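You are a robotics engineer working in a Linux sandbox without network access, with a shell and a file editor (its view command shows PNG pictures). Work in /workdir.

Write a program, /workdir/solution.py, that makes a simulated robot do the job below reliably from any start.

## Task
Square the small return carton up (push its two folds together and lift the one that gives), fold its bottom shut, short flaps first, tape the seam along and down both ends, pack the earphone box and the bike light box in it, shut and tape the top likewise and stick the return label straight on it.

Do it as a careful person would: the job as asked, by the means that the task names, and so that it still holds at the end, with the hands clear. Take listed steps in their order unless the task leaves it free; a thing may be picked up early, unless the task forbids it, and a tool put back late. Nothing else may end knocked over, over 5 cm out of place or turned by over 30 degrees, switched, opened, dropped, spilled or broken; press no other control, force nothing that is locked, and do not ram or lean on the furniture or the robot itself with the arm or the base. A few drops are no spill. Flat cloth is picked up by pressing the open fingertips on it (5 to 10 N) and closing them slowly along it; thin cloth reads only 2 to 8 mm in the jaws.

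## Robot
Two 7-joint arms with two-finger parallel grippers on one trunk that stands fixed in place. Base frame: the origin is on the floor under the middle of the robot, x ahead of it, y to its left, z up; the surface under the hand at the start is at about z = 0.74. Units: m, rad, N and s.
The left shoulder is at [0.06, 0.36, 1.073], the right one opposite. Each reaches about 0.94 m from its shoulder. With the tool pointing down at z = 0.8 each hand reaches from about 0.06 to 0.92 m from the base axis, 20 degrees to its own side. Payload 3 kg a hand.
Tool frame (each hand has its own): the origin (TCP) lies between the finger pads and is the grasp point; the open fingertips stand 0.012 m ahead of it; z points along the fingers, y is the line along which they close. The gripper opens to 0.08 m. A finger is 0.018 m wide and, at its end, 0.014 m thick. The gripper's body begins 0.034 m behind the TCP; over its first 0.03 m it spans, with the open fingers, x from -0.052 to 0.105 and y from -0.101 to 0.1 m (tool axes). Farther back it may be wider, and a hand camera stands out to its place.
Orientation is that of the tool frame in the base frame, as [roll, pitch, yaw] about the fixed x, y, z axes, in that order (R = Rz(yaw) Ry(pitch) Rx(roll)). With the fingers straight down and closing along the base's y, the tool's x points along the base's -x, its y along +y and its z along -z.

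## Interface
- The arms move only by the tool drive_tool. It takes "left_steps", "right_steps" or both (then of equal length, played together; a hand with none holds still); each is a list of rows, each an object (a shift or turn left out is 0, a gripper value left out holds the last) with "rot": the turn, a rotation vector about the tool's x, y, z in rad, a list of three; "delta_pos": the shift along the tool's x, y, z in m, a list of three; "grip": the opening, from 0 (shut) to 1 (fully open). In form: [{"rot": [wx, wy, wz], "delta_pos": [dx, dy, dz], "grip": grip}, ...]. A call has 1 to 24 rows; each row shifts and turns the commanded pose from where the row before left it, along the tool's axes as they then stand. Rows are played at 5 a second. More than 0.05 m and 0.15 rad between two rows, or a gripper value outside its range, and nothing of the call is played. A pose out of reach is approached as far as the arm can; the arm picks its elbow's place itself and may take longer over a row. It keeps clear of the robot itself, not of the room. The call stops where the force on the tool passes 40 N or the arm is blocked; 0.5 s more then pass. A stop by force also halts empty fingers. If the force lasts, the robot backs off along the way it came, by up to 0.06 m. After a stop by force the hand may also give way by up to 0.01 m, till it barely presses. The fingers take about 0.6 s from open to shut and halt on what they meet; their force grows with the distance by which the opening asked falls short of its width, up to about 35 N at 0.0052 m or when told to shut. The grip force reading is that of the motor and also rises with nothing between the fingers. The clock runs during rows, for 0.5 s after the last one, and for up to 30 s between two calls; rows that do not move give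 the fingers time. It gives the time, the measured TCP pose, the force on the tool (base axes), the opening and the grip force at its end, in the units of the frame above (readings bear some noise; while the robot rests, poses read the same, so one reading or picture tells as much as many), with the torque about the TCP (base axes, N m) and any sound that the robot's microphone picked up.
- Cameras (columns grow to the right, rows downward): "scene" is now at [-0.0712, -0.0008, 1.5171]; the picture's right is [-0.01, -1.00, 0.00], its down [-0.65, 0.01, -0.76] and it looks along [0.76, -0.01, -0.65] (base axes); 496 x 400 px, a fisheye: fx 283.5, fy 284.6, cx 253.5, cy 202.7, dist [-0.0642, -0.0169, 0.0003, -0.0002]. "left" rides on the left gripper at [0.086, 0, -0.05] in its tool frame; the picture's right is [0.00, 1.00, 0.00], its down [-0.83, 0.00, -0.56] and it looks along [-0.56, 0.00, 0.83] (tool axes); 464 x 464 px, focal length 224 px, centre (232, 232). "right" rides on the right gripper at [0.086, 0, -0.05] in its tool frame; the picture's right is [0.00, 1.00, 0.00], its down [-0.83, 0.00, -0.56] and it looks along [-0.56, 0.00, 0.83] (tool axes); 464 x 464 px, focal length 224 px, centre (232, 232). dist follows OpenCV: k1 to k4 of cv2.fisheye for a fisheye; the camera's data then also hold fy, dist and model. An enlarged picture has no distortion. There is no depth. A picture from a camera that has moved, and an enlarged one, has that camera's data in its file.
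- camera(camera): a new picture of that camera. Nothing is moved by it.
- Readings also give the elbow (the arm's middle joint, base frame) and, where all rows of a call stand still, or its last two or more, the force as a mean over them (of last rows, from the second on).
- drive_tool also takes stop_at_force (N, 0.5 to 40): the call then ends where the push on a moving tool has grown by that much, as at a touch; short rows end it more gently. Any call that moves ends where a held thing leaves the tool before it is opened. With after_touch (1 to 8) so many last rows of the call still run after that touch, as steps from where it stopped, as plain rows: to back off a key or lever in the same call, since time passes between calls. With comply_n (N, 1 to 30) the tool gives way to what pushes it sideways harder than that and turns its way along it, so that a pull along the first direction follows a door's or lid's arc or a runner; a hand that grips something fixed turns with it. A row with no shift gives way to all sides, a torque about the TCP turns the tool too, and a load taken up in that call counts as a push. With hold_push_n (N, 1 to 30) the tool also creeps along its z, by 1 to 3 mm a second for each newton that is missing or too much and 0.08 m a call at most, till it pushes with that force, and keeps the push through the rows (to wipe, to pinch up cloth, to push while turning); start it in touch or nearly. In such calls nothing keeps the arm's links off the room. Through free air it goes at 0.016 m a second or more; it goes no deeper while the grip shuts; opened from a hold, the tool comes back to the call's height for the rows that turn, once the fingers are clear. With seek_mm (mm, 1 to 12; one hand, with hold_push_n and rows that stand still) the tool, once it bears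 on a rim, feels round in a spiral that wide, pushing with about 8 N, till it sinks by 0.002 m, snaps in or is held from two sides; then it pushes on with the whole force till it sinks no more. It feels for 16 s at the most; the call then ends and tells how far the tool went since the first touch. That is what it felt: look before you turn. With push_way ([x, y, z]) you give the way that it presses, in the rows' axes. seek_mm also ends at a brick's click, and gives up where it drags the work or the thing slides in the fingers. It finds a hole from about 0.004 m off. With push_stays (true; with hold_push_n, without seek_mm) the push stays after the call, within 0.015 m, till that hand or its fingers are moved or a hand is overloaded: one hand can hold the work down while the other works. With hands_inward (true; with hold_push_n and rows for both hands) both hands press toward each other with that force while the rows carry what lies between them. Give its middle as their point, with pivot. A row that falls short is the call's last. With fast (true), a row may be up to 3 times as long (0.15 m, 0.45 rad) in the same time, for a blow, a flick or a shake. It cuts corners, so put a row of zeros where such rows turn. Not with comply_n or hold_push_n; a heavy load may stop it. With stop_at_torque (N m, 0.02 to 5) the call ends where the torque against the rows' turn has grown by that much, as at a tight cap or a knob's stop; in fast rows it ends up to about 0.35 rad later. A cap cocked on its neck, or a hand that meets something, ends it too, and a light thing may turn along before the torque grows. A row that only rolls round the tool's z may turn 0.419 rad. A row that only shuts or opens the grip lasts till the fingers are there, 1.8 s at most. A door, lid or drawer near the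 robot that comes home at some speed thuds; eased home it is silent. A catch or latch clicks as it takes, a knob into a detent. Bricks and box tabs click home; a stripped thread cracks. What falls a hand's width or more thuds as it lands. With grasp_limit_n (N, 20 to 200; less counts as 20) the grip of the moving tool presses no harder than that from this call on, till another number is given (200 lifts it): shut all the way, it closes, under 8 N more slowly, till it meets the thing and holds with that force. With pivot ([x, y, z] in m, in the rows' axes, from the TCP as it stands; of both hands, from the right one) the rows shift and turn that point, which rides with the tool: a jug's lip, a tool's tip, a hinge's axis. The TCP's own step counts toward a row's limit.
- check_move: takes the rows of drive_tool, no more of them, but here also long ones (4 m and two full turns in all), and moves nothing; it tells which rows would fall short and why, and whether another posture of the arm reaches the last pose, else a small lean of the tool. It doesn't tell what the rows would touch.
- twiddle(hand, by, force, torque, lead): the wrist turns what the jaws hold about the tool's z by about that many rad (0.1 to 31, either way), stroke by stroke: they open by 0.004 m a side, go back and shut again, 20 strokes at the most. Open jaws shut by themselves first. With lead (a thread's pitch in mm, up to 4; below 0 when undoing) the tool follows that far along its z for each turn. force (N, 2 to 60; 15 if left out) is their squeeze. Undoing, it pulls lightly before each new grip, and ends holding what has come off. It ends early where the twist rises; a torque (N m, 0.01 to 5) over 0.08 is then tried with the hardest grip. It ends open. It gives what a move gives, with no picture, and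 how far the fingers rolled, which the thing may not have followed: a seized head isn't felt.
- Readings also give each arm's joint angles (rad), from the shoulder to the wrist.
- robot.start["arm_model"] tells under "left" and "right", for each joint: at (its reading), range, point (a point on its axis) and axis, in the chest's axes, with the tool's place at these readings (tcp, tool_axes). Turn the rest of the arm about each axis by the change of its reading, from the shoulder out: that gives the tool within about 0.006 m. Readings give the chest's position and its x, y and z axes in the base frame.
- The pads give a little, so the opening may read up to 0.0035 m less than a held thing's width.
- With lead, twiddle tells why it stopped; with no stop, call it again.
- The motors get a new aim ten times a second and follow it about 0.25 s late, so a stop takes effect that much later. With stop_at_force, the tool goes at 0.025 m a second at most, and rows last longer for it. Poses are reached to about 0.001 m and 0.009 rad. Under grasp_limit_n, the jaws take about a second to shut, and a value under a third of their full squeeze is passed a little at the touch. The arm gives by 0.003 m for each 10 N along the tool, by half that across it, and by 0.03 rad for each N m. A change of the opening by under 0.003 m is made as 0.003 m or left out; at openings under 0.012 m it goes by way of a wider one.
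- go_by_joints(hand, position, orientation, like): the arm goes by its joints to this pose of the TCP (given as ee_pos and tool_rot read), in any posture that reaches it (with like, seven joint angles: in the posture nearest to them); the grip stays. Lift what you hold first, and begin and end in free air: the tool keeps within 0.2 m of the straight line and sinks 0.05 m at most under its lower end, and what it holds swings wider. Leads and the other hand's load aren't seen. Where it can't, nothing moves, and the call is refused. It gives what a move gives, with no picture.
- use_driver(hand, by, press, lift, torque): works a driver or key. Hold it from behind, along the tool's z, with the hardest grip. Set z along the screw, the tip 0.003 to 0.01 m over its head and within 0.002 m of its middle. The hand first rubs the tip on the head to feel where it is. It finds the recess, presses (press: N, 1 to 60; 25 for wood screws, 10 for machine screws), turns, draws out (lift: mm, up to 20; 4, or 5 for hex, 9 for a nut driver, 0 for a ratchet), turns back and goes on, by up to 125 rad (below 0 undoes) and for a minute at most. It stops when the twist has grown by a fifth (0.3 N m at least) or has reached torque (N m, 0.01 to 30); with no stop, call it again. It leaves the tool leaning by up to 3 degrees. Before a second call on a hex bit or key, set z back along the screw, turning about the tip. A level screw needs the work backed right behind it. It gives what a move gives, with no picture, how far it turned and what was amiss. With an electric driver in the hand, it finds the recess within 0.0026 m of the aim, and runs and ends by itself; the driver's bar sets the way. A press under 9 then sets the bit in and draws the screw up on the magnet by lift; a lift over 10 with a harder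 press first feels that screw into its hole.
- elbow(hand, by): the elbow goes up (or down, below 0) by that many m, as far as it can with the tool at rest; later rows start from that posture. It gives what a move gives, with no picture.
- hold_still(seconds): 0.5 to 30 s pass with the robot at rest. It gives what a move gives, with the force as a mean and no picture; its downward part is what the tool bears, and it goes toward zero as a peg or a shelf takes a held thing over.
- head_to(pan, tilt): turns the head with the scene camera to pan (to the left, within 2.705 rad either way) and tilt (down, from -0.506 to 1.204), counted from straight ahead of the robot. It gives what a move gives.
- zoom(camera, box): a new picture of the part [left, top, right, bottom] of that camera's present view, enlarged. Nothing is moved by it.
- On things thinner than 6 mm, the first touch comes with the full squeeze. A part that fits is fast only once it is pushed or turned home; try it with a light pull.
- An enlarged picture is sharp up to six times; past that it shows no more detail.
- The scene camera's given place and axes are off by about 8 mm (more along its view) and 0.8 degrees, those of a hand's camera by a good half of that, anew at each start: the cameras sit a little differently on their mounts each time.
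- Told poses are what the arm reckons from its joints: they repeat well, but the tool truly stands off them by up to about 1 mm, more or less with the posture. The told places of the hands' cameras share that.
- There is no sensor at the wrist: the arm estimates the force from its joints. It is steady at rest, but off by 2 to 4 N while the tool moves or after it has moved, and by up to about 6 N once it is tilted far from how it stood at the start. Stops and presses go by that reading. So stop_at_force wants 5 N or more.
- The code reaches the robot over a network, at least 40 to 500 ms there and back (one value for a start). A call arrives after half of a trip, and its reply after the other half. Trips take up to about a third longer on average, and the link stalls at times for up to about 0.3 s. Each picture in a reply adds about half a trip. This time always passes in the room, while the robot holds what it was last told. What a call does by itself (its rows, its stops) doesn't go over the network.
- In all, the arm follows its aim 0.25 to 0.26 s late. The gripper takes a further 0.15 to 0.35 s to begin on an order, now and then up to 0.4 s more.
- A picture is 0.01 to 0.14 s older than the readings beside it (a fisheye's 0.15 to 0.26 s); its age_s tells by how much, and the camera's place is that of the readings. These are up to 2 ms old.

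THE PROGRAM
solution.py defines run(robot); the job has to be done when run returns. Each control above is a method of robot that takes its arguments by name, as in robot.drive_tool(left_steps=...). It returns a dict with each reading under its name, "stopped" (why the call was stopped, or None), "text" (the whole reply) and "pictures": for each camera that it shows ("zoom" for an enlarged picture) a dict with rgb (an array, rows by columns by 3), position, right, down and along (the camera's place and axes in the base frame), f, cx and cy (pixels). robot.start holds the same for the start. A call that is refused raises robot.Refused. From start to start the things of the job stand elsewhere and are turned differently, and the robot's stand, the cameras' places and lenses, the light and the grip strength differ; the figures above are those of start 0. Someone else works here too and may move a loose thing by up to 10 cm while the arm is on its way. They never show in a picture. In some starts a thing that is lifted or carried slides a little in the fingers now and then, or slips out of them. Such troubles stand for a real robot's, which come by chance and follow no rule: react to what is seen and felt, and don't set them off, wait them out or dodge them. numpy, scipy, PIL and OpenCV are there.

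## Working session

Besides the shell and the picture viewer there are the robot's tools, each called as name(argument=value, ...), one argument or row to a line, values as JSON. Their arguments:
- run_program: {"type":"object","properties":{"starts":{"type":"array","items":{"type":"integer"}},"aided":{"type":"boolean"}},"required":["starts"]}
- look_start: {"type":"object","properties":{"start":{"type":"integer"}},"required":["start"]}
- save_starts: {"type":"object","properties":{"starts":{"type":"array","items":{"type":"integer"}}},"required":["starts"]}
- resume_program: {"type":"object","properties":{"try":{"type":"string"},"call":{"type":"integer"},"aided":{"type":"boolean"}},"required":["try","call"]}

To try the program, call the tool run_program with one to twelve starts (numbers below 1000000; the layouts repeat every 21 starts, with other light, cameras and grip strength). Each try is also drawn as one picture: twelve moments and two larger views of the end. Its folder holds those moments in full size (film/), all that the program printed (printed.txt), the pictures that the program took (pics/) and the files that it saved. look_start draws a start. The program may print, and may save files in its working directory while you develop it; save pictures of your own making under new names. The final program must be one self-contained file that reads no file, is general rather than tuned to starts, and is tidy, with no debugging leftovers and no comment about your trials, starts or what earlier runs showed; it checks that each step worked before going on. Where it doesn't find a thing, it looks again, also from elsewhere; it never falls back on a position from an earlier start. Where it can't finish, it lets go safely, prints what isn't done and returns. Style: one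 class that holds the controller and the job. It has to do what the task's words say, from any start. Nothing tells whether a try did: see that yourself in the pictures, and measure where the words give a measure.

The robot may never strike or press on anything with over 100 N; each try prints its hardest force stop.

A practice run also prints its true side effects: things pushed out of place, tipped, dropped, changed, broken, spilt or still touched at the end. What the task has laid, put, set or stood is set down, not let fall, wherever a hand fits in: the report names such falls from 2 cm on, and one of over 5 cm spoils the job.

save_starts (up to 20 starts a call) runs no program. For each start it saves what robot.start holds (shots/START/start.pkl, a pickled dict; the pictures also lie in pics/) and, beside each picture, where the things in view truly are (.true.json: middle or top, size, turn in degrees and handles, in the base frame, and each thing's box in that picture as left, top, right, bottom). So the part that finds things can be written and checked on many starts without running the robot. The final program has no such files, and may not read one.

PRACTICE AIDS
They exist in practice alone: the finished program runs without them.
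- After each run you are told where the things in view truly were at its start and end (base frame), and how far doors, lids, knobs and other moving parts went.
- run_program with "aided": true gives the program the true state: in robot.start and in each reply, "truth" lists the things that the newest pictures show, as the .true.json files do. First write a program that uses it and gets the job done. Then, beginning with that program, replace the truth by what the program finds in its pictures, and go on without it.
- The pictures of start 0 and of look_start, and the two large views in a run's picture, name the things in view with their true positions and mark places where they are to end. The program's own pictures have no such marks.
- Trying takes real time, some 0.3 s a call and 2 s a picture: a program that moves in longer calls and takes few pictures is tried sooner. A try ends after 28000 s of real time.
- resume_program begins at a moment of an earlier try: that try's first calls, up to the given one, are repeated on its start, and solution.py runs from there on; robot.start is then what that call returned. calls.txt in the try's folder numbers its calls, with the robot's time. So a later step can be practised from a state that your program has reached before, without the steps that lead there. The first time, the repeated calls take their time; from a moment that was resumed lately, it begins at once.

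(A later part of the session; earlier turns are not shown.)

```bash
cd /workdir && sed -n 1,520p job.py
```

```text
"""Squares, folds, tapes, packs and labels the small return carton with two arms."""
from types import SimpleNamespace

import cv2
import numpy as np
from scipy.spatial.transform import Rotation

Trouble = RuntimeError

# The robot. Lengths are in metres, angles in degrees, joint angles in radians.
HANDS = ('left', 'right')
SIDE = {'left': 1, 'right': -1}
HOME = {'left': [-0.13, -0.36, 0.0, 2.25, 0.0, 1.27, -0.13], 'right': [0.33, -0.37, -0.17, 2.25, -0.06, 1.27, 0.18]}
LOOKOUTS = ((0.5, 0.3, 1.16, 180), (0.6, 0.3, 1.12, 140), (0.55, 0.16, 1.2, 180), (0.62, 0.22, 1.1, 215))
SHOULDER = np.array([0.06, 0.36])
TIP = 0.012
CAMERA = np.array([0.086, 0.0, -0.05])

# The carton: its measures, the height of its upper hinges in each stance and the angles at which its flaps rest.
TABLE = 0.74
HALF_L, HALF_W, WALL, FLAP, CARD = 0.11, 0.075, 0.096, 0.076, 0.0035
RIMS = {'flat': TABLE + 0.045, 'lying': TABLE + 0.12, 'bottom up': TABLE + FLAP + WALL, 'upright': TABLE + CARD + WALL}
OPEN, SPREAD, FOLDED, SHUT = (0, 0, 0, 0), (-28, -28, 0, 0), (52, 52, 88, 88), (90, 90, 90, 90)
SHORT_FOLD = 69

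# The boxes (width, length, height), the tape gun and the label.
BOXES = {'earphone box': (0.054, 0.088, 0.034), 'bike light box': (0.046, 0.115, 0.040)}
PACKING_TILT = 16
GUN_GRIP = np.array([-0.051, -0.017, TABLE + 0.029])
GUN_UPRIGHT = np.array([[0.0, 1, 0], [0, 0, 1], [1, 0, 0]])
GUN_RESTS = {'flat': (0, 0), 'on its back': (0, 184), 'on its rim': (-90, -21), 'on its edge': (90, 3)}
UPTURNED_GRIP = np.array([0.128, -0.017, TABLE + 0.019])
ROLLER = np.array([-0.191, -0.0345, 0.0])
ROLLER_R, HANDLE_WIDTH, GUN_LEAN, TAIL = 0.011, 0.022, 88, 0.056
LABEL_HALF, LABEL_TAB, LABEL_PITCH, FEEDER = (0.05, 0.033), 0.03, 60, 0.815

# How far each thing's tint stands out from the table's.
CONTRAST = {'carton': 0.118, 'tape': 0.45, 'earphone box': 1.0, 'bike light box': 0.8, 'tape gun': 1.1, 'whole gun': 1.2,
            'label': 0.9}


# -------------------------------------------------------------------- geometry

def vec(*values):
    return np.array(values, float)


def up(height):
    return vec(0, 0, height)


def sin(degrees):
    return np.sin(np.radians(degrees))


def cos(degrees):
    return np.cos(np.radians(degrees))


def turning(rotation_vector):
    return Rotation.from_rotvec(rotation_vector, degrees=True).as_matrix()


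def rx(degrees):
    return turning([degrees, 0, 0])


def ry(degrees):
    return turning([0, degrees, 0])


def rz(degrees):
    return turning([0, 0, degrees])


def wrap(angle, period=360.0, middle=0.0):
    return (angle - middle + period / 2) % period - period / 2 + middle


def down(camera_side, tilt=0.0):
    """Fingers down, the hand camera toward an azimuth and raised by a tilt."""
    return rz(camera_side) @ np.diag([1.0, -1.0, -1.0]) @ ry(tilt)


def bearing(hand, x, y):
    """The direction from a hand's shoulder to a spot."""
    return np.degrees(np.arctan2(y - SHOULDER[1] * SIDE[hand], x - SHOULDER[0]))


def stretch(hand, x, y):
    """The distance from a hand's shoulder to a spot, seen from above."""
    return np.hypot(y - SHOULDER[1] * SIDE[hand], x - SHOULDER[0])


def pressing(hand, point, camera_side):
    """The pose of a shut hand whose fingertips bear on a point; it leans as far as the reach needs."""
    lean = np.clip((stretch(hand, *point[:2]) - 0.76) / 0.003, 0, 40)
    axes = turning(rz(bearing(hand, *point[:2])) @ vec(0, -lean, 0)) @ down(camera_side)
    return point - TIP * axes[:, 2] + up(abs(axes[2, :2]) @ vec(0.009, 0.011)), axes, 0.0


def frame(x, y, yaw, z=0.0):
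    """A place on the table, which carries points and hand poses (position, axes, opening) to and from the base frame."""
    origin, axes = vec(x, y, z), rz(yaw)
    return SimpleNamespace(x=x, y=y, yaw=yaw, origin=origin, axes=axes,
                           point=lambda p: origin + p @ axes.T, local=lambda p: (p - origin) @ axes,
                           pose=lambda p, turn, opening=None: (origin + axes @ p, axes @ turn, opening))


def between(start, goal, share):
    return frame(*(vec(start.x, start.y, start.yaw) * (1 - share) + vec(goal.x, goal.y, goal.yaw) * share))


def close(one, other, distance, angle):
    return np.hypot(one.x - other.x, one.y - other.y) < distance and abs(one.yaw - other.yaw) < angle


# -------------------------------------------------------------------- shapes, as lists of convex solids

def block(xs, ys, zs):
    return np.array([(x, y, z) for x in xs for y in ys for z in zs], float)


def prism(plan, *levels):
    return np.array([(x, y, z) for x, y in plan for z in levels])


def circle(x, y, radius):
    return [(x + radius * cos(angle), y + radius * sin(angle)) for angle in range(0, 360, 20)]


def span(half, middle=0.0):
    return middle - half, middle + half


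def placed(solids, x, y, yaw, z=0.0):
    axes = rz(yaw)
    return [solid @ axes.T + vec(x, y, z) for solid in solids]


def sleeve(shear, lower, upper):
    """The carton's walls and flaps about its middle. Flap angles run: left, right, near, far."""
    solids = []
    sides = ((90, HALF_L, HALF_W, 0.0), (-90, HALF_L, HALF_W, 0.0), (180, HALF_W, HALF_L, 0.004), (0, HALF_W, HALF_L, 0.004))
    for (turn, half, out, drop), low, high in zip(sides, lower, upper):
        panels = [block((0, CARD), span(half + CARD / 2), span(WALL / 2 - drop / 2))]
        for side, angle in ((-1, low), (1, high)):
            flap = block((0, CARD), span(half - 0.002), (0, FLAP)) @ ry(-angle).T + up(WALL / 2 - drop)
            panels.append(flap * vec(1, 1, side))
        solids += placed([panel + vec(out, 0, 0) for panel in panels], 0, 0, turn)
    return [solid @ np.array([[1, 0, 0], [sin(shear), cos(shear), 0], [0, 0, 1]]) for solid in solids]


def carton_shape(stance, flaps):
    """The carton in a stance and with its upper flaps at given angles, by its place and its shear."""
    def shape(x, y, yaw, shear=0.0):
        if stance == 'flat':
            return placed([block(span(FLAP + WALL / 2), span(HALF_L + HALF_W - CARD), (0, 0.012)),
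                           block(span(WALL / 2), span(HALF_L + HALF_W), (0, 0.012))], x, y, yaw, TABLE)
        if stance == 'lying':
            solids = [solid[:, [2, 0, 1]] for solid in sleeve(shear, OPEN, OPEN)]
            return placed(solids, x, y, yaw, TABLE + CARD + HALF_W * cos(shear))
        return placed(sleeve(shear, OPEN if stance == 'bottom up' else SHUT, flaps), x, y, yaw, RIMS[stance] - WALL / 2)
    return shape


def slab_shape(half_length, half_width, *levels):
    return lambda x, y, yaw: placed([block(span(half_length), span(half_width), levels)], x, y, yaw)


def handle_solid():
    return block((-0.1005, 0.029), span(0.0104), span(0.0155, 0.001))


def gun_shape(x, y, yaw):
    """The red parts of the gun as it lies flat."""
    return placed([handle_solid() + GUN_GRIP, prism(circle(0.0367, 0.009, 0.0366), TABLE + 0.058)], x, y, yaw)


def gun_parts(rest, x=0.0, y=0.0, yaw=0.0):
    """The gun's handle, roll, run of tape and side plate, rolled and pitched as it has come to rest."""
    roll, pitch = GUN_RESTS[rest]
    parts = [handle_solid() + GUN_GRIP - up(TABLE), prism(circle(0.038, 0.01, 0.053), 0.005, 0.054),
             prism([(0.08, 0.03), (0.133, -0.06), (0.152, -0.048)], 0.005, 0.053),
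             prism([(-0.043, -0.035), (-0.043, 0.021), (0.065, 0.021), (0.143, -0.05)], 0.0)]
    parts = [part @ (ry(pitch) @ rx(roll)).T for part in parts]
    return placed(parts, x, y, yaw, TABLE - np.vstack(parts)[:, 2].min())


def model(kind):
    """The shape of a loose thing, the level of its plan, the period of its turn and the hand that looks for it."""
    if kind in BOXES:
        width, length, height = BOXES[kind]
        return slab_shape(length / 2, width / 2, TABLE, TABLE + height), TABLE + height / 2, 180, 'left'
    if kind == 'label':
        return slab_shape(*LABEL_HALF, FEEDER + 0.0015), FEEDER, 180, 'right'
    return gun_shape, TABLE + 0.05, 360, 'right'


# -------------------------------------------------------------------- pictures

def project(picture, points):
    local = (points - picture.position) @ picture.axes
    return picture.centre + picture.f * local[..., :2] / np.maximum(local[..., 2:], 1e-3)


def sample(image, pixels):
    flat = pixels.reshape(-1, pixels.shape[-2], 2).astype(np.float32)
    return cv2.remap(image, flat, None, cv2.INTER_LINEAR, borderValue=[np.nan] * 3).reshape(pixels.shape[:-1] + image.shape[2:])


def colours(picture, points):
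    return sample(cv2.blur(picture.rgb, (3, 3)), project(picture, points))


def cover(picture, solids):
    mask = np.zeros(picture.rgb.shape[:2], np.float32)
    for solid in solids:
        hull = cv2.convexHull(np.clip(project(picture, solid), -3000, 3000).astype(np.float32))
        cv2.fillConvexPoly(mask, np.round(hull * 16).astype(np.int32), 1.0, shift=4)
    return mask


def grid(z, step):
    xs, ys = np.meshgrid(np.arange(0.45, 1.06, step), np.arange(-0.66, 0.68, step), indexing='ij')
    return np.dstack([xs, ys, np.full_like(xs, z)])


def tint(rgb, kind):
    r, g, b = np.moveaxis(np.log(rgb + 2.0), -1, 0)
    return {'carton': 2 * g - r - b, 'tape': g - b, 'earphone box': b - np.maximum(r, g),
            'bike light box': g - np.maximum(r, b), 'tape gun': r - g - np.maximum(g - b, 0),
            'whole gun': 2 * r - g - b, 'label': np.minimum(g, b)}[kind] / CONTRAST[kind]


def likeness(picture, kind):
    """A function that tells how much a colour is that of a kind of thing: 0 for the table's, 1 for the thing's."""
    table = sample(cv2.blur(picture.rgb, (5, 5)), project(picture, grid(TABLE, 0.01)[12:50, 20:122]))
    table = table[np.isfinite(table[..., 0])]
    level = np.percentile(tint(table, kind), 35 if kind == 'carton' else 50) if table.size else 0
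    return lambda rgb: np.clip(np.nan_to_num(tint(rgb, kind) - level), -0.3, 1.3)


def share_like(picture, kind, points, least=0.5):
    """The share of some points that show a kind of thing's colour."""
    return np.mean(likeness(picture, kind)(colours(picture, points[None])) > least)


def outline(picture, solids, piece):
    """Pieces of the solids' common outline, as weights on their corners, with outward normals and chords."""
    corners = np.vstack(solids)
    pixels = project(picture, corners)
    weights, chords, first = [], [], 0
    for solid in solids:
        hull = first + cv2.convexHull(pixels[first:first + len(solid)].astype(np.float32), returnPoints=False)[:, 0]
        first += len(solid)
        for i, j in zip(hull, np.roll(hull, -1)):
            count = int(np.linalg.norm(corners[j] - corners[i]) / piece + 0.6)
            for share in (np.arange(count) + 0.5) / max(count, 1):
                weights.append(np.bincount([i, j], [1 - share, share], len(corners)))
                chords.append((pixels[j] - pixels[i]) / count)
    weights, chords = np.array(weights), np.array(chords)
    normals = chords[:, ::-1] * vec(1, -1) / (np.linalg.norm(chords, axis=1, keepdims=True) + 1e-9)
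    beyond = project(picture, weights @ corners) + 2 * normals
    free = sample(cover(picture, solids), beyond[None])[0] < 0.1
    return weights[free], normals[free], chords[free]


def edges(picture, like, pixels, normals, chords, step):
    """Where a thing's colour ends near pieces of its outline, in pixels outward, and how clearly."""
    along = chords[:, None, None] * np.linspace(-0.45, 0.45, 9)[:, None]
    across = normals[:, None, None] * (step[:, None] * np.arange(-20, 21))[..., None, None]
    profile = sample(picture.rgb, pixels[:, None, None] + along + across).mean(2)
    profile[~np.isfinite(profile).all((1, 2))] = 0
    alike = like(profile)
    best = 6 + np.cumsum(alike - alike.mean(1, keepdims=True), 1)[:, 6:34].argmax(1)
    near = np.take_along_axis(profile, (best[:, None] + np.arange(-5, 7))[..., None], 1)
    inner, outer = near[:, :3].mean(1), near[:, -3:].mean(1)
    way = inner - outer - 0.7 * (inner - outer).mean(1, keepdims=True)
    inside = np.einsum('nkc,nc->nk', near - outer[:, None], way) / (((inner - outer) * way).sum(1, keepdims=True) + 1e-6)
    return (best - 25.5 + np.clip(inside, 0, 1).sum(1)) * step, like(inner) - like(outer)


def fit(views, guess, spread, reaches, piece):
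    """Adjusts values till the shape of each view (picture, likeness, shape) lies on the edges in its picture.
    Also gives the share of the outlines that does."""
    values, spread, quality = vec(*guess), vec(*spread), 0.0
    for reach in reaches:
        found = []
        for picture, like, shape in views:
            solids = shape(*values)
            weights, normals, chords = outline(picture, solids, piece)
            if len(weights) == 0:
                return values, 0.0
            points = weights @ np.vstack(solids)
            pixels = project(picture, points)
            scale = picture.f / np.maximum((points - picture.position) @ picture.axes[:, 2], 1e-3)
            miss, clarity = edges(picture, like, pixels, normals, chords, np.maximum(0.6, reach / 14 * scale))
            moves = [project(picture, weights @ np.vstack(shape(*(values + 1e-3 * step)))) - pixels for step in np.diag(spread)]
            found.append(np.column_stack([miss / scale, clarity, (np.array(moves) * normals).sum(2).T / scale[:, None] / 1e-3]))
        miss, clarity, slope = np.hsplit(np.vstack(found), [1, 2])
        change = np.zeros((len(values), 1))
        for width in (1.0, 0.5, 0.3, 0.2, 0.15):
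            weight = np.clip(2.5 * clarity - 0.3, 0, 1) / ((width * reach) ** 2 + (miss - slope @ change) ** 2)
            change = np.linalg.solve(slope.T @ (weight * slope) + np.eye(len(values)),
                                     slope.T @ (weight * miss) - ((values - guess) / spread)[:, None])
        values += change[:, 0] * spread
        quality = np.mean((clarity > 0.3) & (abs(miss - slope @ change) < 0.8 * reach))
    return values, quality


def spots(pictures, kind, shape, z, period, leftmost=1.0):
    """For each turn of a shape: how well its plan matches the pictures on a level, and its best place."""
    step = 0.004
    points = grid(z, step)
    plan = np.min([np.clip(likeness(picture, kind)(colours(picture, points)), 0, 1) for picture in pictures], 0)
    gaps = np.ones((5, 5) if kind in ('carton', 'tape gun') else (11, 11))
    plan = cv2.morphologyEx(plan, cv2.MORPH_CLOSE, gaps) * (points[..., 1] < leftmost)
    found = []
    for yaw in np.arange(-period / 2, period / 2, 5):
        mask = np.zeros((131, 131), np.uint8)
        solids = shape(0, 0, yaw)
        for solid in [np.vstack(solids)] if kind == 'carton' else solids:
            cv2.fillConvexPoly(mask, cv2.convexHull(np.round(solid[:, 1::-1] / step + 65).astype(np.int32)), 1)
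        ring = cv2.dilate(mask, np.ones((9, 9))) - mask
        score = cv2.filter2D(plan, -1, mask / mask.sum() - ring / ring.sum(), borderType=cv2.BORDER_CONSTANT)
        where = np.unravel_index(score.argmax(), score.shape)
        found.append((score[where], (*points[where][:2], yaw)))
    return found


def match_fallen_gun(picture):
    """The score, place and rest with which the whole gun fits the red and orange patches of a picture best."""
    like, rgb, points = likeness(picture, 'whole gun'), cv2.blur(picture.rgb, (3, 3)), grid(TABLE + 0.04, 0.005)
    pixels = project(picture, points)
    count, patches = cv2.connectedComponents((like(rgb) > 0.5).astype(np.uint8))
    red = (likeness(picture, 'tape gun')(rgb) > 0.5) & (patches > 0) & (cover(picture, [points[::10, ::10].reshape(-1, 3)]) > 0)
    red = np.bincount(patches[red], minlength=count)
    seen = (red > 0.1 * red.max())[patches]

    def middle(mask):
        weights = np.nan_to_num(sample(mask.astype(np.float32), pixels))
        return np.tensordot(weights, points[..., :2], 2) / (weights.sum() + 1e-6)

    def expected(rest, place):
        *parts, plate = gun_parts(rest, *place)
        plate_in_front = np.cross(plate[1] - plate[0], plate[2] - plate[0]) @ (picture.position - plate[0]) > 0
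        return cover(picture, parts) > cover(picture, [plate]) * plate_in_front

    def overlap(rest, place):
        mask = expected(rest, place)
        return np.sum(mask & seen) / (np.sum(mask | seen) + 1)

    def match(rest, guess):
        place, quality = fit([(picture, like, lambda *place: gun_parts(rest, *place)[:3])], guess, (0.03, 0.03, 20),
                             (0.03, 0.02, 0.012, 0.008, 0.005, 0.004), 0.008)
        return overlap(rest, place) + quality / 2, tuple(place), rest

    spot = middle(seen)
    guesses = [(rest, (*(2 * spot - middle(expected(rest, (*spot, yaw)))), yaw)) for rest in GUN_RESTS for yaw in range(0, 360, 12)]
    return max(match(*guess) for guess in sorted(guesses, key=lambda guess: overlap(*guess))[-10:])


class Job:
    """Drives the robot and does the job, step by step, looking after each step whether it worked."""

    def __init__(self, robot):
        self.robot = robot
        self.mishaps = (Trouble, robot.Refused)
        self.now = robot.start
        self.aim = {hand: (self.position(hand), self.axes(hand)) for hand in HANDS}
        self.heard = ''
        self.mounts = {hand: (np.zeros(3), np.zeros(3)) for hand in HANDS}
        self.pictures = []
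        self.things, self.rests = {}, {}
        self.carton = frame(0.7, 0.0, 0.0)
        self.stance, self.flaps, self.shear = 'flat', OPEN, 0.0
        self.front_is_left = True
        self.gun_line = 0.0
        self.gun_home = None
        self.gun_slide = np.zeros(2)
        self.idle_load = np.zeros(4)
        self.taped = set()
        self.packed = {}
        self.carried = None

    # ---------------------------------------------------------------- motion

    def position(self, hand):
        return np.array(self.now[hand + '_ee_pos'], float)

    def axes(self, hand):
        return Rotation.from_euler('xyz', self.now[hand + '_tool_rot']).as_matrix()

    def force(self, hand):
        return np.array(self.now.get(hand + '_mean force') or self.now[hand + '_ft_force'], float)

    def opening(self, hand):
        return self.now[hand + '_grip_width']

    def lag(self, hand):
        """How far something holds a hand off its aim."""
        return self.position(hand) - self.aim[hand][0]

    def note(self, reply):
        self.now = reply
        self.heard += ' '.join(line for line in reply['text'].splitlines() if line.startswith('heard'))
        return reply

    def plan(self, paths, step, turn):
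        """Cuts way points (position, axes, opening) into rows; also gives the aim after each row."""
        rows, aims = {hand: [] for hand in paths}, {hand: [] for hand in paths}
        last = {hand: self.aim[hand] for hand in paths}
        for k in range(max(len(path) for path in paths.values())):
            legs, count = {}, 1
            for hand, path in paths.items():
                p, axes, opening = (tuple(path[min(k, len(path) - 1)]) + (None, None))[:3]
                shift = p - last[hand][0]
                spin = np.zeros(3) if axes is None else Rotation.from_matrix(last[hand][1].T @ axes).as_rotvec()
                legs[hand] = shift, spin, opening
                count = max(count, int(np.ceil(max(np.linalg.norm(shift) / step, np.linalg.norm(spin) / turn) - 1e-6)))
            for hand, (shift, spin, opening) in legs.items():
                for _ in range(count):
                    p, axes = last[hand]
                    row = {'delta_pos': (axes.T @ shift / count).tolist(), 'rot': (spin / count).tolist()}
                    if opening is not None:
                        row['grip'] = float(np.clip(opening / 0.08, 0, 1))
                    last[hand] = p + shift / count, axes @ Rotation.from_rotvec(spin / count).as_matrix()
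                    rows[hand].append(row)
                    aims[hand].append(last[hand])
        return rows, aims

    def move(self, left=None, right=None, step=0.04, turn=0.14, rest=0, slack=0.01, **options):
        """Moves one hand or both through way points. A stop is trouble, and so is ending over slack short."""
        paths = {hand: way if isinstance(way, list) else [way] for hand, way in zip(HANDS, (left, right)) if way is not None}
        rows, aims = self.plan(paths, step, turn)
        for hand in paths:
            rows[hand] += [{'delta_pos': [0.0, 0.0, 0.0]}] * rest
            aims[hand] += aims[hand][-1:] * rest
        total = len(next(iter(rows.values())))
        size = int(np.ceil(total / np.ceil(total / 24)))
        for first in range(0, total, size):
            steps = {hand + '_steps': rows[hand][first:first + size] for hand in paths}
            resting = {hand: (self.position(hand), self.axes(hand)) for hand in HANDS if hand not in paths}
            reply = self.note(self.robot.drive_tool(**steps, **options))
            short = [hand for hand in paths if hand + ' hand out of reach' in reply['text']]
            for hand in paths:
                arrived = not reply['stopped'] and hand not in short
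                self.aim[hand] = aims[hand][min(first + size, total) - 1] if arrived else (self.position(hand), self.axes(hand))
            if reply['stopped']:
                self.aim.update(resting)
                if 'left the tool' in reply['stopped']:
                    self.carried = None
                raise Trouble(reply['stopped'])
            if any(np.linalg.norm(self.position(hand) - aims[hand][-1][0]) > slack for hand in short):
                raise Trouble('the %s hand cannot reach its aim' % short[0])
            if short:
                return

    def go(self, hand, *ways, **options):
        self.move(**{hand: list(ways)}, **options)

    def both(self, *ways, **options):
        """Moves both hands through way points, each given as a pose for either hand."""
        self.move(**{hand: [way[hand] for way in ways] for hand in HANDS}, **options)

    def shift(self, hand, by, **options):
        self.go(hand, (self.aim[hand][0] + by,), **options)

    def jump(self, hand, pose, like):
        """Goes to a pose by the joints, in the posture nearest to the given one."""
        turn = Rotation.from_matrix(pose[1] @ ry(1e-3)).as_euler('xyz')
        try:
            reply = self.robot.go_by_joints(hand=hand, position=pose[0].tolist(), orientation=turn.tolist(), like=list(like))
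        except self.robot.Refused:
            self.go(hand, pose[:2], step=0.03, turn=0.08)
            return
        self.note(reply)
        self.aim[hand] = (self.position(hand), self.axes(hand)) if reply['stopped'] else pose[:2]
        if reply['stopped']:
            raise Trouble(reply['stopped'])

    def raise_elbow(self):
        """Keeps the right elbow from swinging out toward the wall."""
        self.note(self.robot.elbow(hand='right', by=0.15))

    def grip(self, hand, opening, limit=None):
        options = {} if limit is None else {'grasp_limit_n': limit}
        self.note(self.robot.drive_tool(**{hand + '_steps': [{'grip': opening / 0.08}]}, **options))

    def wait(self, seconds):
        self.note(self.robot.hold_still(seconds=seconds))

    @staticmethod
    def parked(hand):
        return vec(0.5, 0.3 * SIDE[hand], 1.16), down(180)

    def is_parked(self, hand):
        return np.linalg.norm(self.aim[hand][0] - self.parked(hand)[0]) < 0.002

    def park(self, *hands):
        """Takes hands up and out of the way, and their arms into the usual posture."""
        paths = {}
        for hand in hands:
            x, y, z = self.aim[hand][0]
            twist = abs(vec(*self.now[hand + '_joint angles']) - HOME[hand])
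            wound_up = twist[6] > 2.4 or hand == 'right' and twist[2] > 0.15
            if not self.is_parked(hand):
                paths[hand] = [(vec(min(x, 0.74), y, max(z, self.rim + 0.11, 0.95)),)] + [self.parked(hand)] * (not wound_up)
        if paths:
            self.move(**paths)
        for hand in hands:
            if not self.is_parked(hand) or abs(self.now[hand + '_joint angles'][2] - HOME[hand][2]) > 0.15:
                self.jump(hand, self.parked(hand), HOME[hand])

    def withdraw(self, hand):
        """Opens a hand a little, draws it back along its fingers and parks it."""
        if self.is_parked(hand):
            return
        p, axes = self.aim[hand]
```

```bash
cd /workdir && sed -n 520,900p job.py
```

```text
        p, axes = self.aim[hand]
        back = p - 0.06 * axes[:, 2]
        self.grip(hand, min(0.08, self.opening(hand) + 0.03))
        self.go(hand, (back,), (vec(back[0], back[1], max(back[2], 1.06)),), step=0.025, slack=1.0)
        self.jump(hand, self.parked(hand), HOME[hand])

    def let_go(self):
        """After a mishap: sets down what a hand still carries and frees both hands."""
        carried, self.carried = self.carried, None
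        remedies = [lambda hand=hand: self.withdraw(hand) for hand in HANDS * 2]
        if carried and self.opening(carried.hand) > 0.015:
            remedies.insert(0, carried.set_down)
        for remedy in remedies:
            try:
                remedy()
            except self.mishaps as mishap:
                print('While letting go:', mishap)

    def attempt(self, action, *args):
        """Does something and tells whether it went without a mishap."""
        try:
            action(*args)
        except self.mishaps as mishap:
            print('Mishap:', mishap)
            self.let_go()
            return False
        return True

    # ---------------------------------------------------------------- looking

    @property
    def rim(self):
        return RIMS[self.stance]

    def picture(self, hand):
        """A new picture of a hand's camera, placed as the camera truly sits on its mount."""
        shot = self.robot.camera(camera=hand)['pictures'][hand]
        tcp, tool = self.position(hand), self.axes(hand)
        shift, turn = self.mounts[hand]
        spin = tool @ turning(turn) @ tool.T
        return SimpleNamespace(rgb=np.asarray(shot['rgb'], np.float32), f=shot['f'], centre=vec(shot['cx'], shot['cy']) - 0.5,
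                               position=tcp + spin @ (vec(*shot['position']) + tool @ shift - tcp),
                               axes=spin @ np.array([shot['right'], shot['down'], shot['along']]).T, tcp=tcp, tool=tool)

    def calibrate_by_pads(self, hand):
        """Finds how far a camera sits off its told place from where it sees its own finger pads."""
        picture, inner = self.picture(hand), self.opening(hand) / 2
        pads = [block(span(0.009), (side * inner, side * (inner + 0.0085)), span(0.009)) for side in (1, -1)]

        def shape(*shift):
            return [picture.tcp + (pad - vec(*shift)) @ picture.tool.T for pad in pads]

        def like(rgb):
            return np.clip((2.6 - rgb.mean(-1) / dark) / 1.6, -0.3, 1.3)

        dark = np.percentile(picture.rgb.mean(2)[cover(picture, shape(0, 0, 0)) > 0], 30) + 1e-3
        shift, quality = fit([(picture, like, shape)], [0] * 3, [0.005] * 3, (0.012, 0.008, 0.005, 0.003, 0.002, 0.002), 0.003)
        if quality > 0.4:
            self.mounts[hand] = shift, np.zeros(3)
        self.report('pads %s %s %.2f' % (hand, np.round(shift * 1000, 1), quality))

    def calibrate_by_carton(self, pictures):
        """Finds how each camera is turned on its mount from pairs of pictures of the flat carton."""
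        def view(picture, first):
            def shape(x, y, yaw, *turns):
                spin = picture.tool @ turning(turns[first:first + 3]) @ picture.tool.T
                return [picture.tcp + (solid - picture.tcp) @ spin for solid in carton_shape('flat', OPEN)(x, y, yaw)]
            return picture, likeness(picture, 'carton'), shape

        views = [view(picture, 3 * (k % 2)) for k, picture in enumerate(pictures)]
        values, quality = fit(views, [self.carton.x, self.carton.y, self.carton.yaw] + [0] * 6, [0.02, 0.02, 5] + [0.3] * 6,
                              (0.02, 0.012, 0.008, 0.005, 0.004, 0.003), 0.02)
        if quality > 0.5:
            self.mounts = {hand: (self.mounts[hand][0], turn) for hand, turn in zip(HANDS, (values[3:6], values[6:]))}
        self.report('mounts %s %.2f' % (np.round(values[3:], 2), quality))

    def see(self, kind, hand):
        """Looks for a loose thing in a new picture and tells whether it is there."""
        shape, level, period, _ = model(kind)
        picture = self.picture(hand)
        guesses = spots([picture], kind, shape, level, period, self.gun_line - 0.05 if kind == 'label' else 1.0)
        best, known = max(guesses), self.things.get(kind)
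        rivals = [best, max((score, guess) for score, guess in guesses if abs(wrap(guess[2] - best[1][2], period)) > 60)]
        if known:
            rivals.append((best[0] - 0.15, (known.x, known.y, known.yaw)))
        views, reaches = [(picture, likeness(picture, kind), shape)], (0.018, 0.012, 0.008, 0.005, 0.004, 0.003)
        fits = [(score, guess, *fit(views, guess, (0.02, 0.02, 10), reaches, 0.008)) for score, guess in rivals]
        score, guess, values, quality = max(fits, key=lambda found: found[0] + found[3])
        found = score > 0.3 and (kind in BOXES or score + quality > 1.05)
        place, rest = values if quality > 0.4 else guess, 'flat'
        if kind == 'tape gun' and known and not found:
            score, place, rest = match_fallen_gun(picture)
            found = score > 0.8
        if found:
            x, y, yaw = place
            middle = 55 + bearing('right', x, y) if kind == 'tape gun' else 90 * (kind in BOXES)
            self.things[kind] = frame(x, y, wrap(yaw, period, middle), FEEDER if kind == 'label' else 0)
            self.rests[kind] = rest
        self.report('see %s %.2f %.2f %s' % (kind, score, quality, found and rest.split()[-1]))
        return found

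    def search(self, kind):
        """Looks over the table for a loose thing, from one place after another."""
        for hand in sorted(HANDS, key=lambda hand: hand != model(kind)[3]):
            self.park(hand)
            for x, y, z, side in LOOKOUTS:
                self.go(hand, (vec(x, y * SIDE[hand], z), down(side * SIDE[hand]), 0.08), rest=2, slack=1.0)
                if self.see(kind, hand):
                    self.park(hand)
                    return
            self.park(hand)
        raise Trouble('the %s is not to be seen' % kind)

    def approach(self, kind, hover):
        """Hovers over a loose thing until a close picture shows it where the hand expects it, and gives its place."""
        _, _, period, hand = model(kind)
        for _ in range(4):
            expected = self.things[kind]
            hover(expected)
            if not self.see(kind, hand):
                self.withdraw(hand)
                self.search(kind)
                continue
            found = self.things[kind]
            if close(frame(found.x, found.y, wrap(found.yaw, period, expected.yaw)), expected, 0.02, 15):
                return found
        raise Trouble('the %s does not stay in its place' % kind)

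    def view_carton(self, azimuth):
        """Takes pictures of the carton from the left and the right, each from an azimuth counted from straight ahead."""
        distance, slant = (0.46, 34) if self.stance == 'flat' else (0.42, 42)
        middle = 0 if self.stance in ('flat', 'lying') else self.work_place().yaw
        poses = {}
        for hand in HANDS:
            side = middle + SIDE[hand] * azimuth
            camera = self.carton.point(up(self.rim - 0.04)) + distance * rz(side) @ vec(sin(slant), 0, cos(slant))
            poses[hand] = camera - down(side, 26 - slant) @ CAMERA, down(side, 26 - slant), 0.08
        self.both(poses, rest=2, slack=1.0)
        self.pictures = [self.picture(hand) for hand in HANDS]

    def match_carton(self, pictures, states):
        """The quality, place, shear and state (stance, flaps) that fit pictures best; what is expected is favoured."""
        likes = [likeness(picture, 'carton') for picture in pictures]

        def match(state, guess, favour):
            views = [(picture, like, carton_shape(*state)) for picture, like in zip(pictures, likes)]
            (x, y, yaw, shear), quality = fit(views, guess, (0.02, 0.02, 8, 3), (0.04, 0.03, 0.02, 0.012, 0.008, 0.005, 0.004), 0.02)
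            return quality + favour + 0.03 * (state == states[0]), frame(x, y, wrap(yaw, 180, self.carton.yaw)), shear, state

        def places(state, shear):
            return spots(pictures, 'carton', lambda *place: carton_shape(*state)(*place, shear), RIMS[state[0]] - 0.04, 180)[::3]

        forms = [(state, shear) for state in states for shear in ((0, -45, -80) if state[0] == 'lying' else (0,))]
        matches = [match(state, (self.carton.x, self.carton.y, self.carton.yaw, shear), 0) for state, shear in forms]
        if max(found[0] for found in matches) < 0.65:
            matches += [match(state, (*place, shear), -0.06) for state, shear in forms for _, place in places(state, shear)]
        return max(matches, key=lambda found: found[0])

    def find_carton(self, *states):
        """Finds where the carton is and which of some states it is in; the first is the expected one."""
        self.attempt(self.park, *HANDS)
        for azimuth, least in ((130, 0.5), (105, 0.42), (140, 0.4), (120, 0.35)):
            if not self.attempt(self.view_carton, azimuth):
                continue
            quality, place, shear, state = self.match_carton(self.pictures, states or [(self.stance, self.flaps)])
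            self.report('match %.2f %.1f %s' % (quality, shear, state))
            if quality > least:
                in_full_view = close(place, self.carton, 0.05, 360)
                self.carton, self.shear, (self.stance, self.flaps) = place, shear, state
                if in_full_view:
                    self.report('found carton')
                    return
        raise Trouble('the carton is not to be seen')

    def survey(self):
        """Calibrates the hand cameras and finds all things."""
        self.both({hand: (*self.parked(hand), 0.08) for hand in HANDS}, rest=2)
        for hand in HANDS:
            self.calibrate_by_pads(hand)
        overview = [self.picture(hand) for hand in HANDS]
        self.carton = self.match_carton(overview, [('flat', OPEN)])[1]
        self.find_carton()
        overview += self.pictures
        self.view_carton(90)
        self.calibrate_by_carton(overview + self.pictures)
        self.search('tape gun')
        self.gun_home = self.things['tape gun']
        self.gun_line = self.gun_home.y
        for kind in ('label', *BOXES):
            self.search(kind)
        self.gun_line += self.gun_crowding()

    # ---------------------------------------------------------------- places

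    def squaring_place(self):
        return frame(0.655, max(0.035, self.gun_line + 0.32), 0)

    def work_place(self):
        """Where the carton is folded and taped: clear of the gun, its seam toward the right arm."""
        y = np.clip(self.gun_line + 0.22, 0.0, 0.09)
        return frame(0.64 - 0.15 * y, y, -18 + 75 * y)

    def box_row(self):
        return max(0.445, self.squaring_place().y + 0.33)

    def at(self, x, y, z, axes, opening=None):
        """A pose given along the carton's seam, across it and above the hinges of its long flaps."""
        return self.carton.pose(vec(x, y, self.rim + z), axes, opening)

    # ---------------------------------------------------------------- boxes

    @staticmethod
    def box_grip(name, box, tilt):
        """The grip on a box from above and its lean along the box; with no tilt given it leans as the reach needs."""
        outward = bearing('left', box.x, box.y)
        side, across, depth = wrap(box.yaw, 180, outward + 72), 0.0, -0.001
        if tilt is None:
            lean = np.clip((stretch('left', box.x, box.y) - 0.765) / 0.0042, 0, 15)
            tilt, across, depth = lean * cos(side - outward), lean * sin(side - outward), 0.008
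        return box.point(up(TABLE + BOXES[name][2] - depth)), down(side, tilt) @ rx(-across), tilt

    def draw_box_nearer(self, name):
        """Presses on a box that lies too far off for a grip and slides it within reach."""
        def on_top(box, height):
            return pressing('left', box.point(up(TABLE + BOXES[name][2] + height)), bearing('left', box.x, box.y) + 10)

        def hover(box):
            p, axes, _ = on_top(box, 0.06)
            self.go('left', (p - 0.06 * axes[:, 2], axes), rest=2, slack=0.05)

        self.go('left', (vec(0.6, 0.36, 1.02), down(100), 0.08))
        start = self.approach(name, hover)
        goal = frame(0.82, max(start.y, 0.26), 0)
        self.go('left', on_top(start, 0.012), step=0.015, rest=2)
        self.go('left', on_top(start, -0.002), step=0.004, rest=2)
        self.report('box pressed')
        self.go('left', *[on_top(between(start, goal, share), -0.002) for share in np.linspace(0.1, 1, 10)], step=0.012, rest=1)
        self.report('box drawn')
        self.go('left', on_top(goal, 0.08), step=0.02)

    def take_box(self, name, tilt=None):
        """Grips a box gently and lifts it. Gives how far the hand is above the box's foot, and the box's height."""
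        def hover(box):
            p, axes, _ = self.box_grip(name, box, tilt)
            self.go('left', (p - 0.1 * axes[:, 2] * vec(1, 1, 0) + up(0.1), axes), rest=2)

        self.go('left', (vec(0.6, 0.36, 1.02), down(100), 0.08))
        p, axes, tilt = self.box_grip(name, self.approach(name, hover), tilt)
        self.go('left', (p - 0.045 * axes[:, 2], axes), (p, axes), step=0.02, rest=1)
        self.grip('left', 0.0, limit=20)
        self.report('gripped ' + name)
        width, _, height = BOXES[name]
        if not height - 0.005 < self.opening('left') < width + 0.006:
            raise Trouble('the %s is not in the hand' % name)
        on_its_side = self.opening('left') < (width + height) / 2 - 0.002
        self.carried = SimpleNamespace(hand='left', set_down=lambda: self.put_box_aside(name, p[2], tilt))
        self.shift('left', up(0.02), step=0.01)
        self.shift('left', up(0.03) - 0.04 * axes[:, 2] * vec(1, 1, 0), step=0.02)
        return p[2] - TABLE, width if on_its_side else height

    def put_box_aside(self, name, height, tilt):
        """Sets the carried box down in the row to the left of the carton, away from the other box."""
        others = [self.things[other].origin for other in BOXES if other != name and other not in self.packed]
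        places = [vec(x, self.box_row(), 0) for x in (0.63, 0.76, 0.695, 0.80)]
        place = max(places, key=lambda p: min([np.linalg.norm(p - other) for other in others] + [0.125]))
        x, y, z = self.aim['left'][0]
        if y < 0.3 and self.stance == 'upright':
            self.shift('left', up(max(0.0, 0.98 - z)), step=0.02)
        self.go('left', (place + up(self.aim['left'][0][2]), down(90, tilt)), (place + up(height + 0.03),))
        self.go('left', (place + up(height + 0.003),), step=0.015, rest=1)
        self.carried = None
        self.grip('left', 0.08)
        self.shift('left', up(0.1))

    def move_box(self, name):
        self.take_box(name)
        self.carried.set_down()

    def set_aside(self, name, nearest):
        """Sees to it that a box lies within easy reach and no farther right than a line."""
        for tries_left in range(7, -1, -1):
            self.search(name)
            box = self.things[name]
            if box.y > nearest and box.x < 0.81:
                return
            if tries_left:
                self.attempt(self.draw_box_nearer if stretch('left', box.x, box.y) > 0.803 else self.move_box, name)
        raise Trouble('the %s cannot be set aside' % name)

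    def clear_work_area(self):
        for name in sorted(BOXES, key=lambda name: self.things[name].x):
            self.set_aside(name, self.box_row() - 0.03)

    # ---------------------------------------------------------------- squaring

    def slide_flat(self):
        """Presses on the flat carton with both hands and slides it square in front of the robot."""
        start, goal = self.carton, self.squaring_place()

        def hands(place, height):
            return {hand: pressing(hand, place.point(vec(-0.02, 0.125 * SIDE[hand], TABLE + 2 * CARD + height)), 90 * SIDE[hand])
                    for hand in HANDS}

        aside = frame(start.x, max(start.y, 0.3 * start.y + 0.7 * goal.y), start.yaw)
        self.both(hands(start, 0.17), hands(start, 0.015))
        self.both(hands(start, -0.002), step=0.005, rest=2)
        self.both(*[hands(between(aside, goal, share), -0.002) for share in np.linspace(0, 1, 6)], step=0.012, rest=1)
        self.both(hands(goal, 0.08), step=0.02)
        self.carton = goal

    def push_folds_together(self):
        """Pushes the two folds together, lifts the right one and bends the tube past square till it stays."""
        first = 2 if self.stance == 'flat' else max(2, 89 + self.shear)
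        x, y = self.carton.x, self.carton.y + HALF_W * cos(first)
        tube = min(y, 0.11)

        def base(angle):
            return np.interp(angle, [max(first, 15), max(first + 6, 48)], [y, tube])

        def right(angle, gap=0.0, height=0.0):
            hinge = vec(x, base(angle) - HALF_L - 2 * HALF_W * cos(angle), TABLE + CARD + 2 * HALF_W * sin(angle))
            return hinge + vec(0, -0.007 - gap, 0.0115 + height), down(-90, np.interp(angle, [84, 88], [-5, 0])), 0.055

        def left(angle, gap=0.0, height=0.0):
            edge = vec(x, base(angle) + HALF_L + 0.0025 + gap, TABLE + height + np.interp(angle, [0, 40, 85], [0.0035, 0.006, 0.028]))
            axes = down(90, -np.interp(angle, [0, 45, 85], [8, 10, 38]))
            return edge - axes @ vec(-0.009, 0, TIP), axes, 0.055

        def hands(angle, gap=None, height=0.0):
            gap = -np.interp(angle, [8, 30, 50], [0.009, 0.002, 0.0]) if gap is None else gap
            return {'left': left(angle, gap, height), 'right': right(angle, gap, height)}

        self.both(hands(first, 0.012, 0.06))
        self.both(hands(first, 0.012, 0.007), step=0.02, rest=1)
        self.both(hands(first, 0.012), hands(first, 0.0), hands(first), step=0.002, rest=1)
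        self.report('squeezed')
        self.stance = 'lying'
        for angles in ([3, 4, 5, 6, 8, 10, 12, 15, 18], range(21, 52, 3), range(54, 85, 3)):
            self.both(*[hands(max(angle, first)) for angle in angles], rest=2)
        self.go('right', right(88, 0.001, -0.0065), step=0.002, rest=2)
        self.report('pinned')
        if self.lag('right')[2] < 0.003:
            raise Trouble('the fold has slipped from the fingers')
        self.go('left', left(85, 0.02, 0.002), step=0.003)
        self.go('left', left(85, 0.05, 0.03), left(85, 0.12, 0.2), self.parked('left'))
        self.go('right', *[right(angle, 0.002, np.interp(angle, [106, 126], [-0.0065, -0.003]))
                           for angle in range(90, 135, 4)], rest=2)
        self.report('overbent')
        self.wait(20)
        self.go('right', *[right(angle, 0.002, -0.002) for angle in range(128, 91, -4)])
        self.go('right', right(92, 0.002, 0.01), step=0.003)
        self.shift('right', vec(-0.02, -0.03, 0.1))
        self.carton = frame(x, tube, 0)

    def square_up(self):
        self.find_carton()
        for _ in range(10):
            in_place = close(self.carton, self.squaring_place(), 0.02, 2.5)
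            self.attempt(self.push_folds_together if in_place else self.slide_flat)
            self.find_carton()
            if self.stance == 'lying' and self.shear > -10:
                return
        raise Trouble('the carton does not stay square')

    def lift_tube(self):
        """Takes the lying tube by its upper flap, stands it bottom up and turns it to the work place."""
        start, goal = self.carton, self.work_place()
        half_height = FLAP + WALL / 2
        grasp = vec(0.019 - half_height, 0, HALF_W + CARD / 2)

        def held(place, pitch=0.0, lift=0.0, back=0.0):
            middle = vec(-back, 0, TABLE + half_height * sin(pitch) + (HALF_W + CARD) * cos(pitch) + lift)
            return place.pose(middle + ry(pitch) @ grasp, ry(pitch) @ down(-90) @ rx(90))

        self.go('right', (vec(0.5, -0.05, 1.08), down(200), 0.05))
        self.jump('right', held(start, lift=0.12, back=0.055), [1.32, 0.72, -0.35, 1.93, -1.95, 1.14, 1.19])
        self.go('right', held(start, back=0.055))
        self.go('right', held(start), step=0.015, rest=1)
        self.grip('right', 0.0, limit=30)
        self.report('pinched')
        if abs(self.opening('right') - CARD) > 0.0025:
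```

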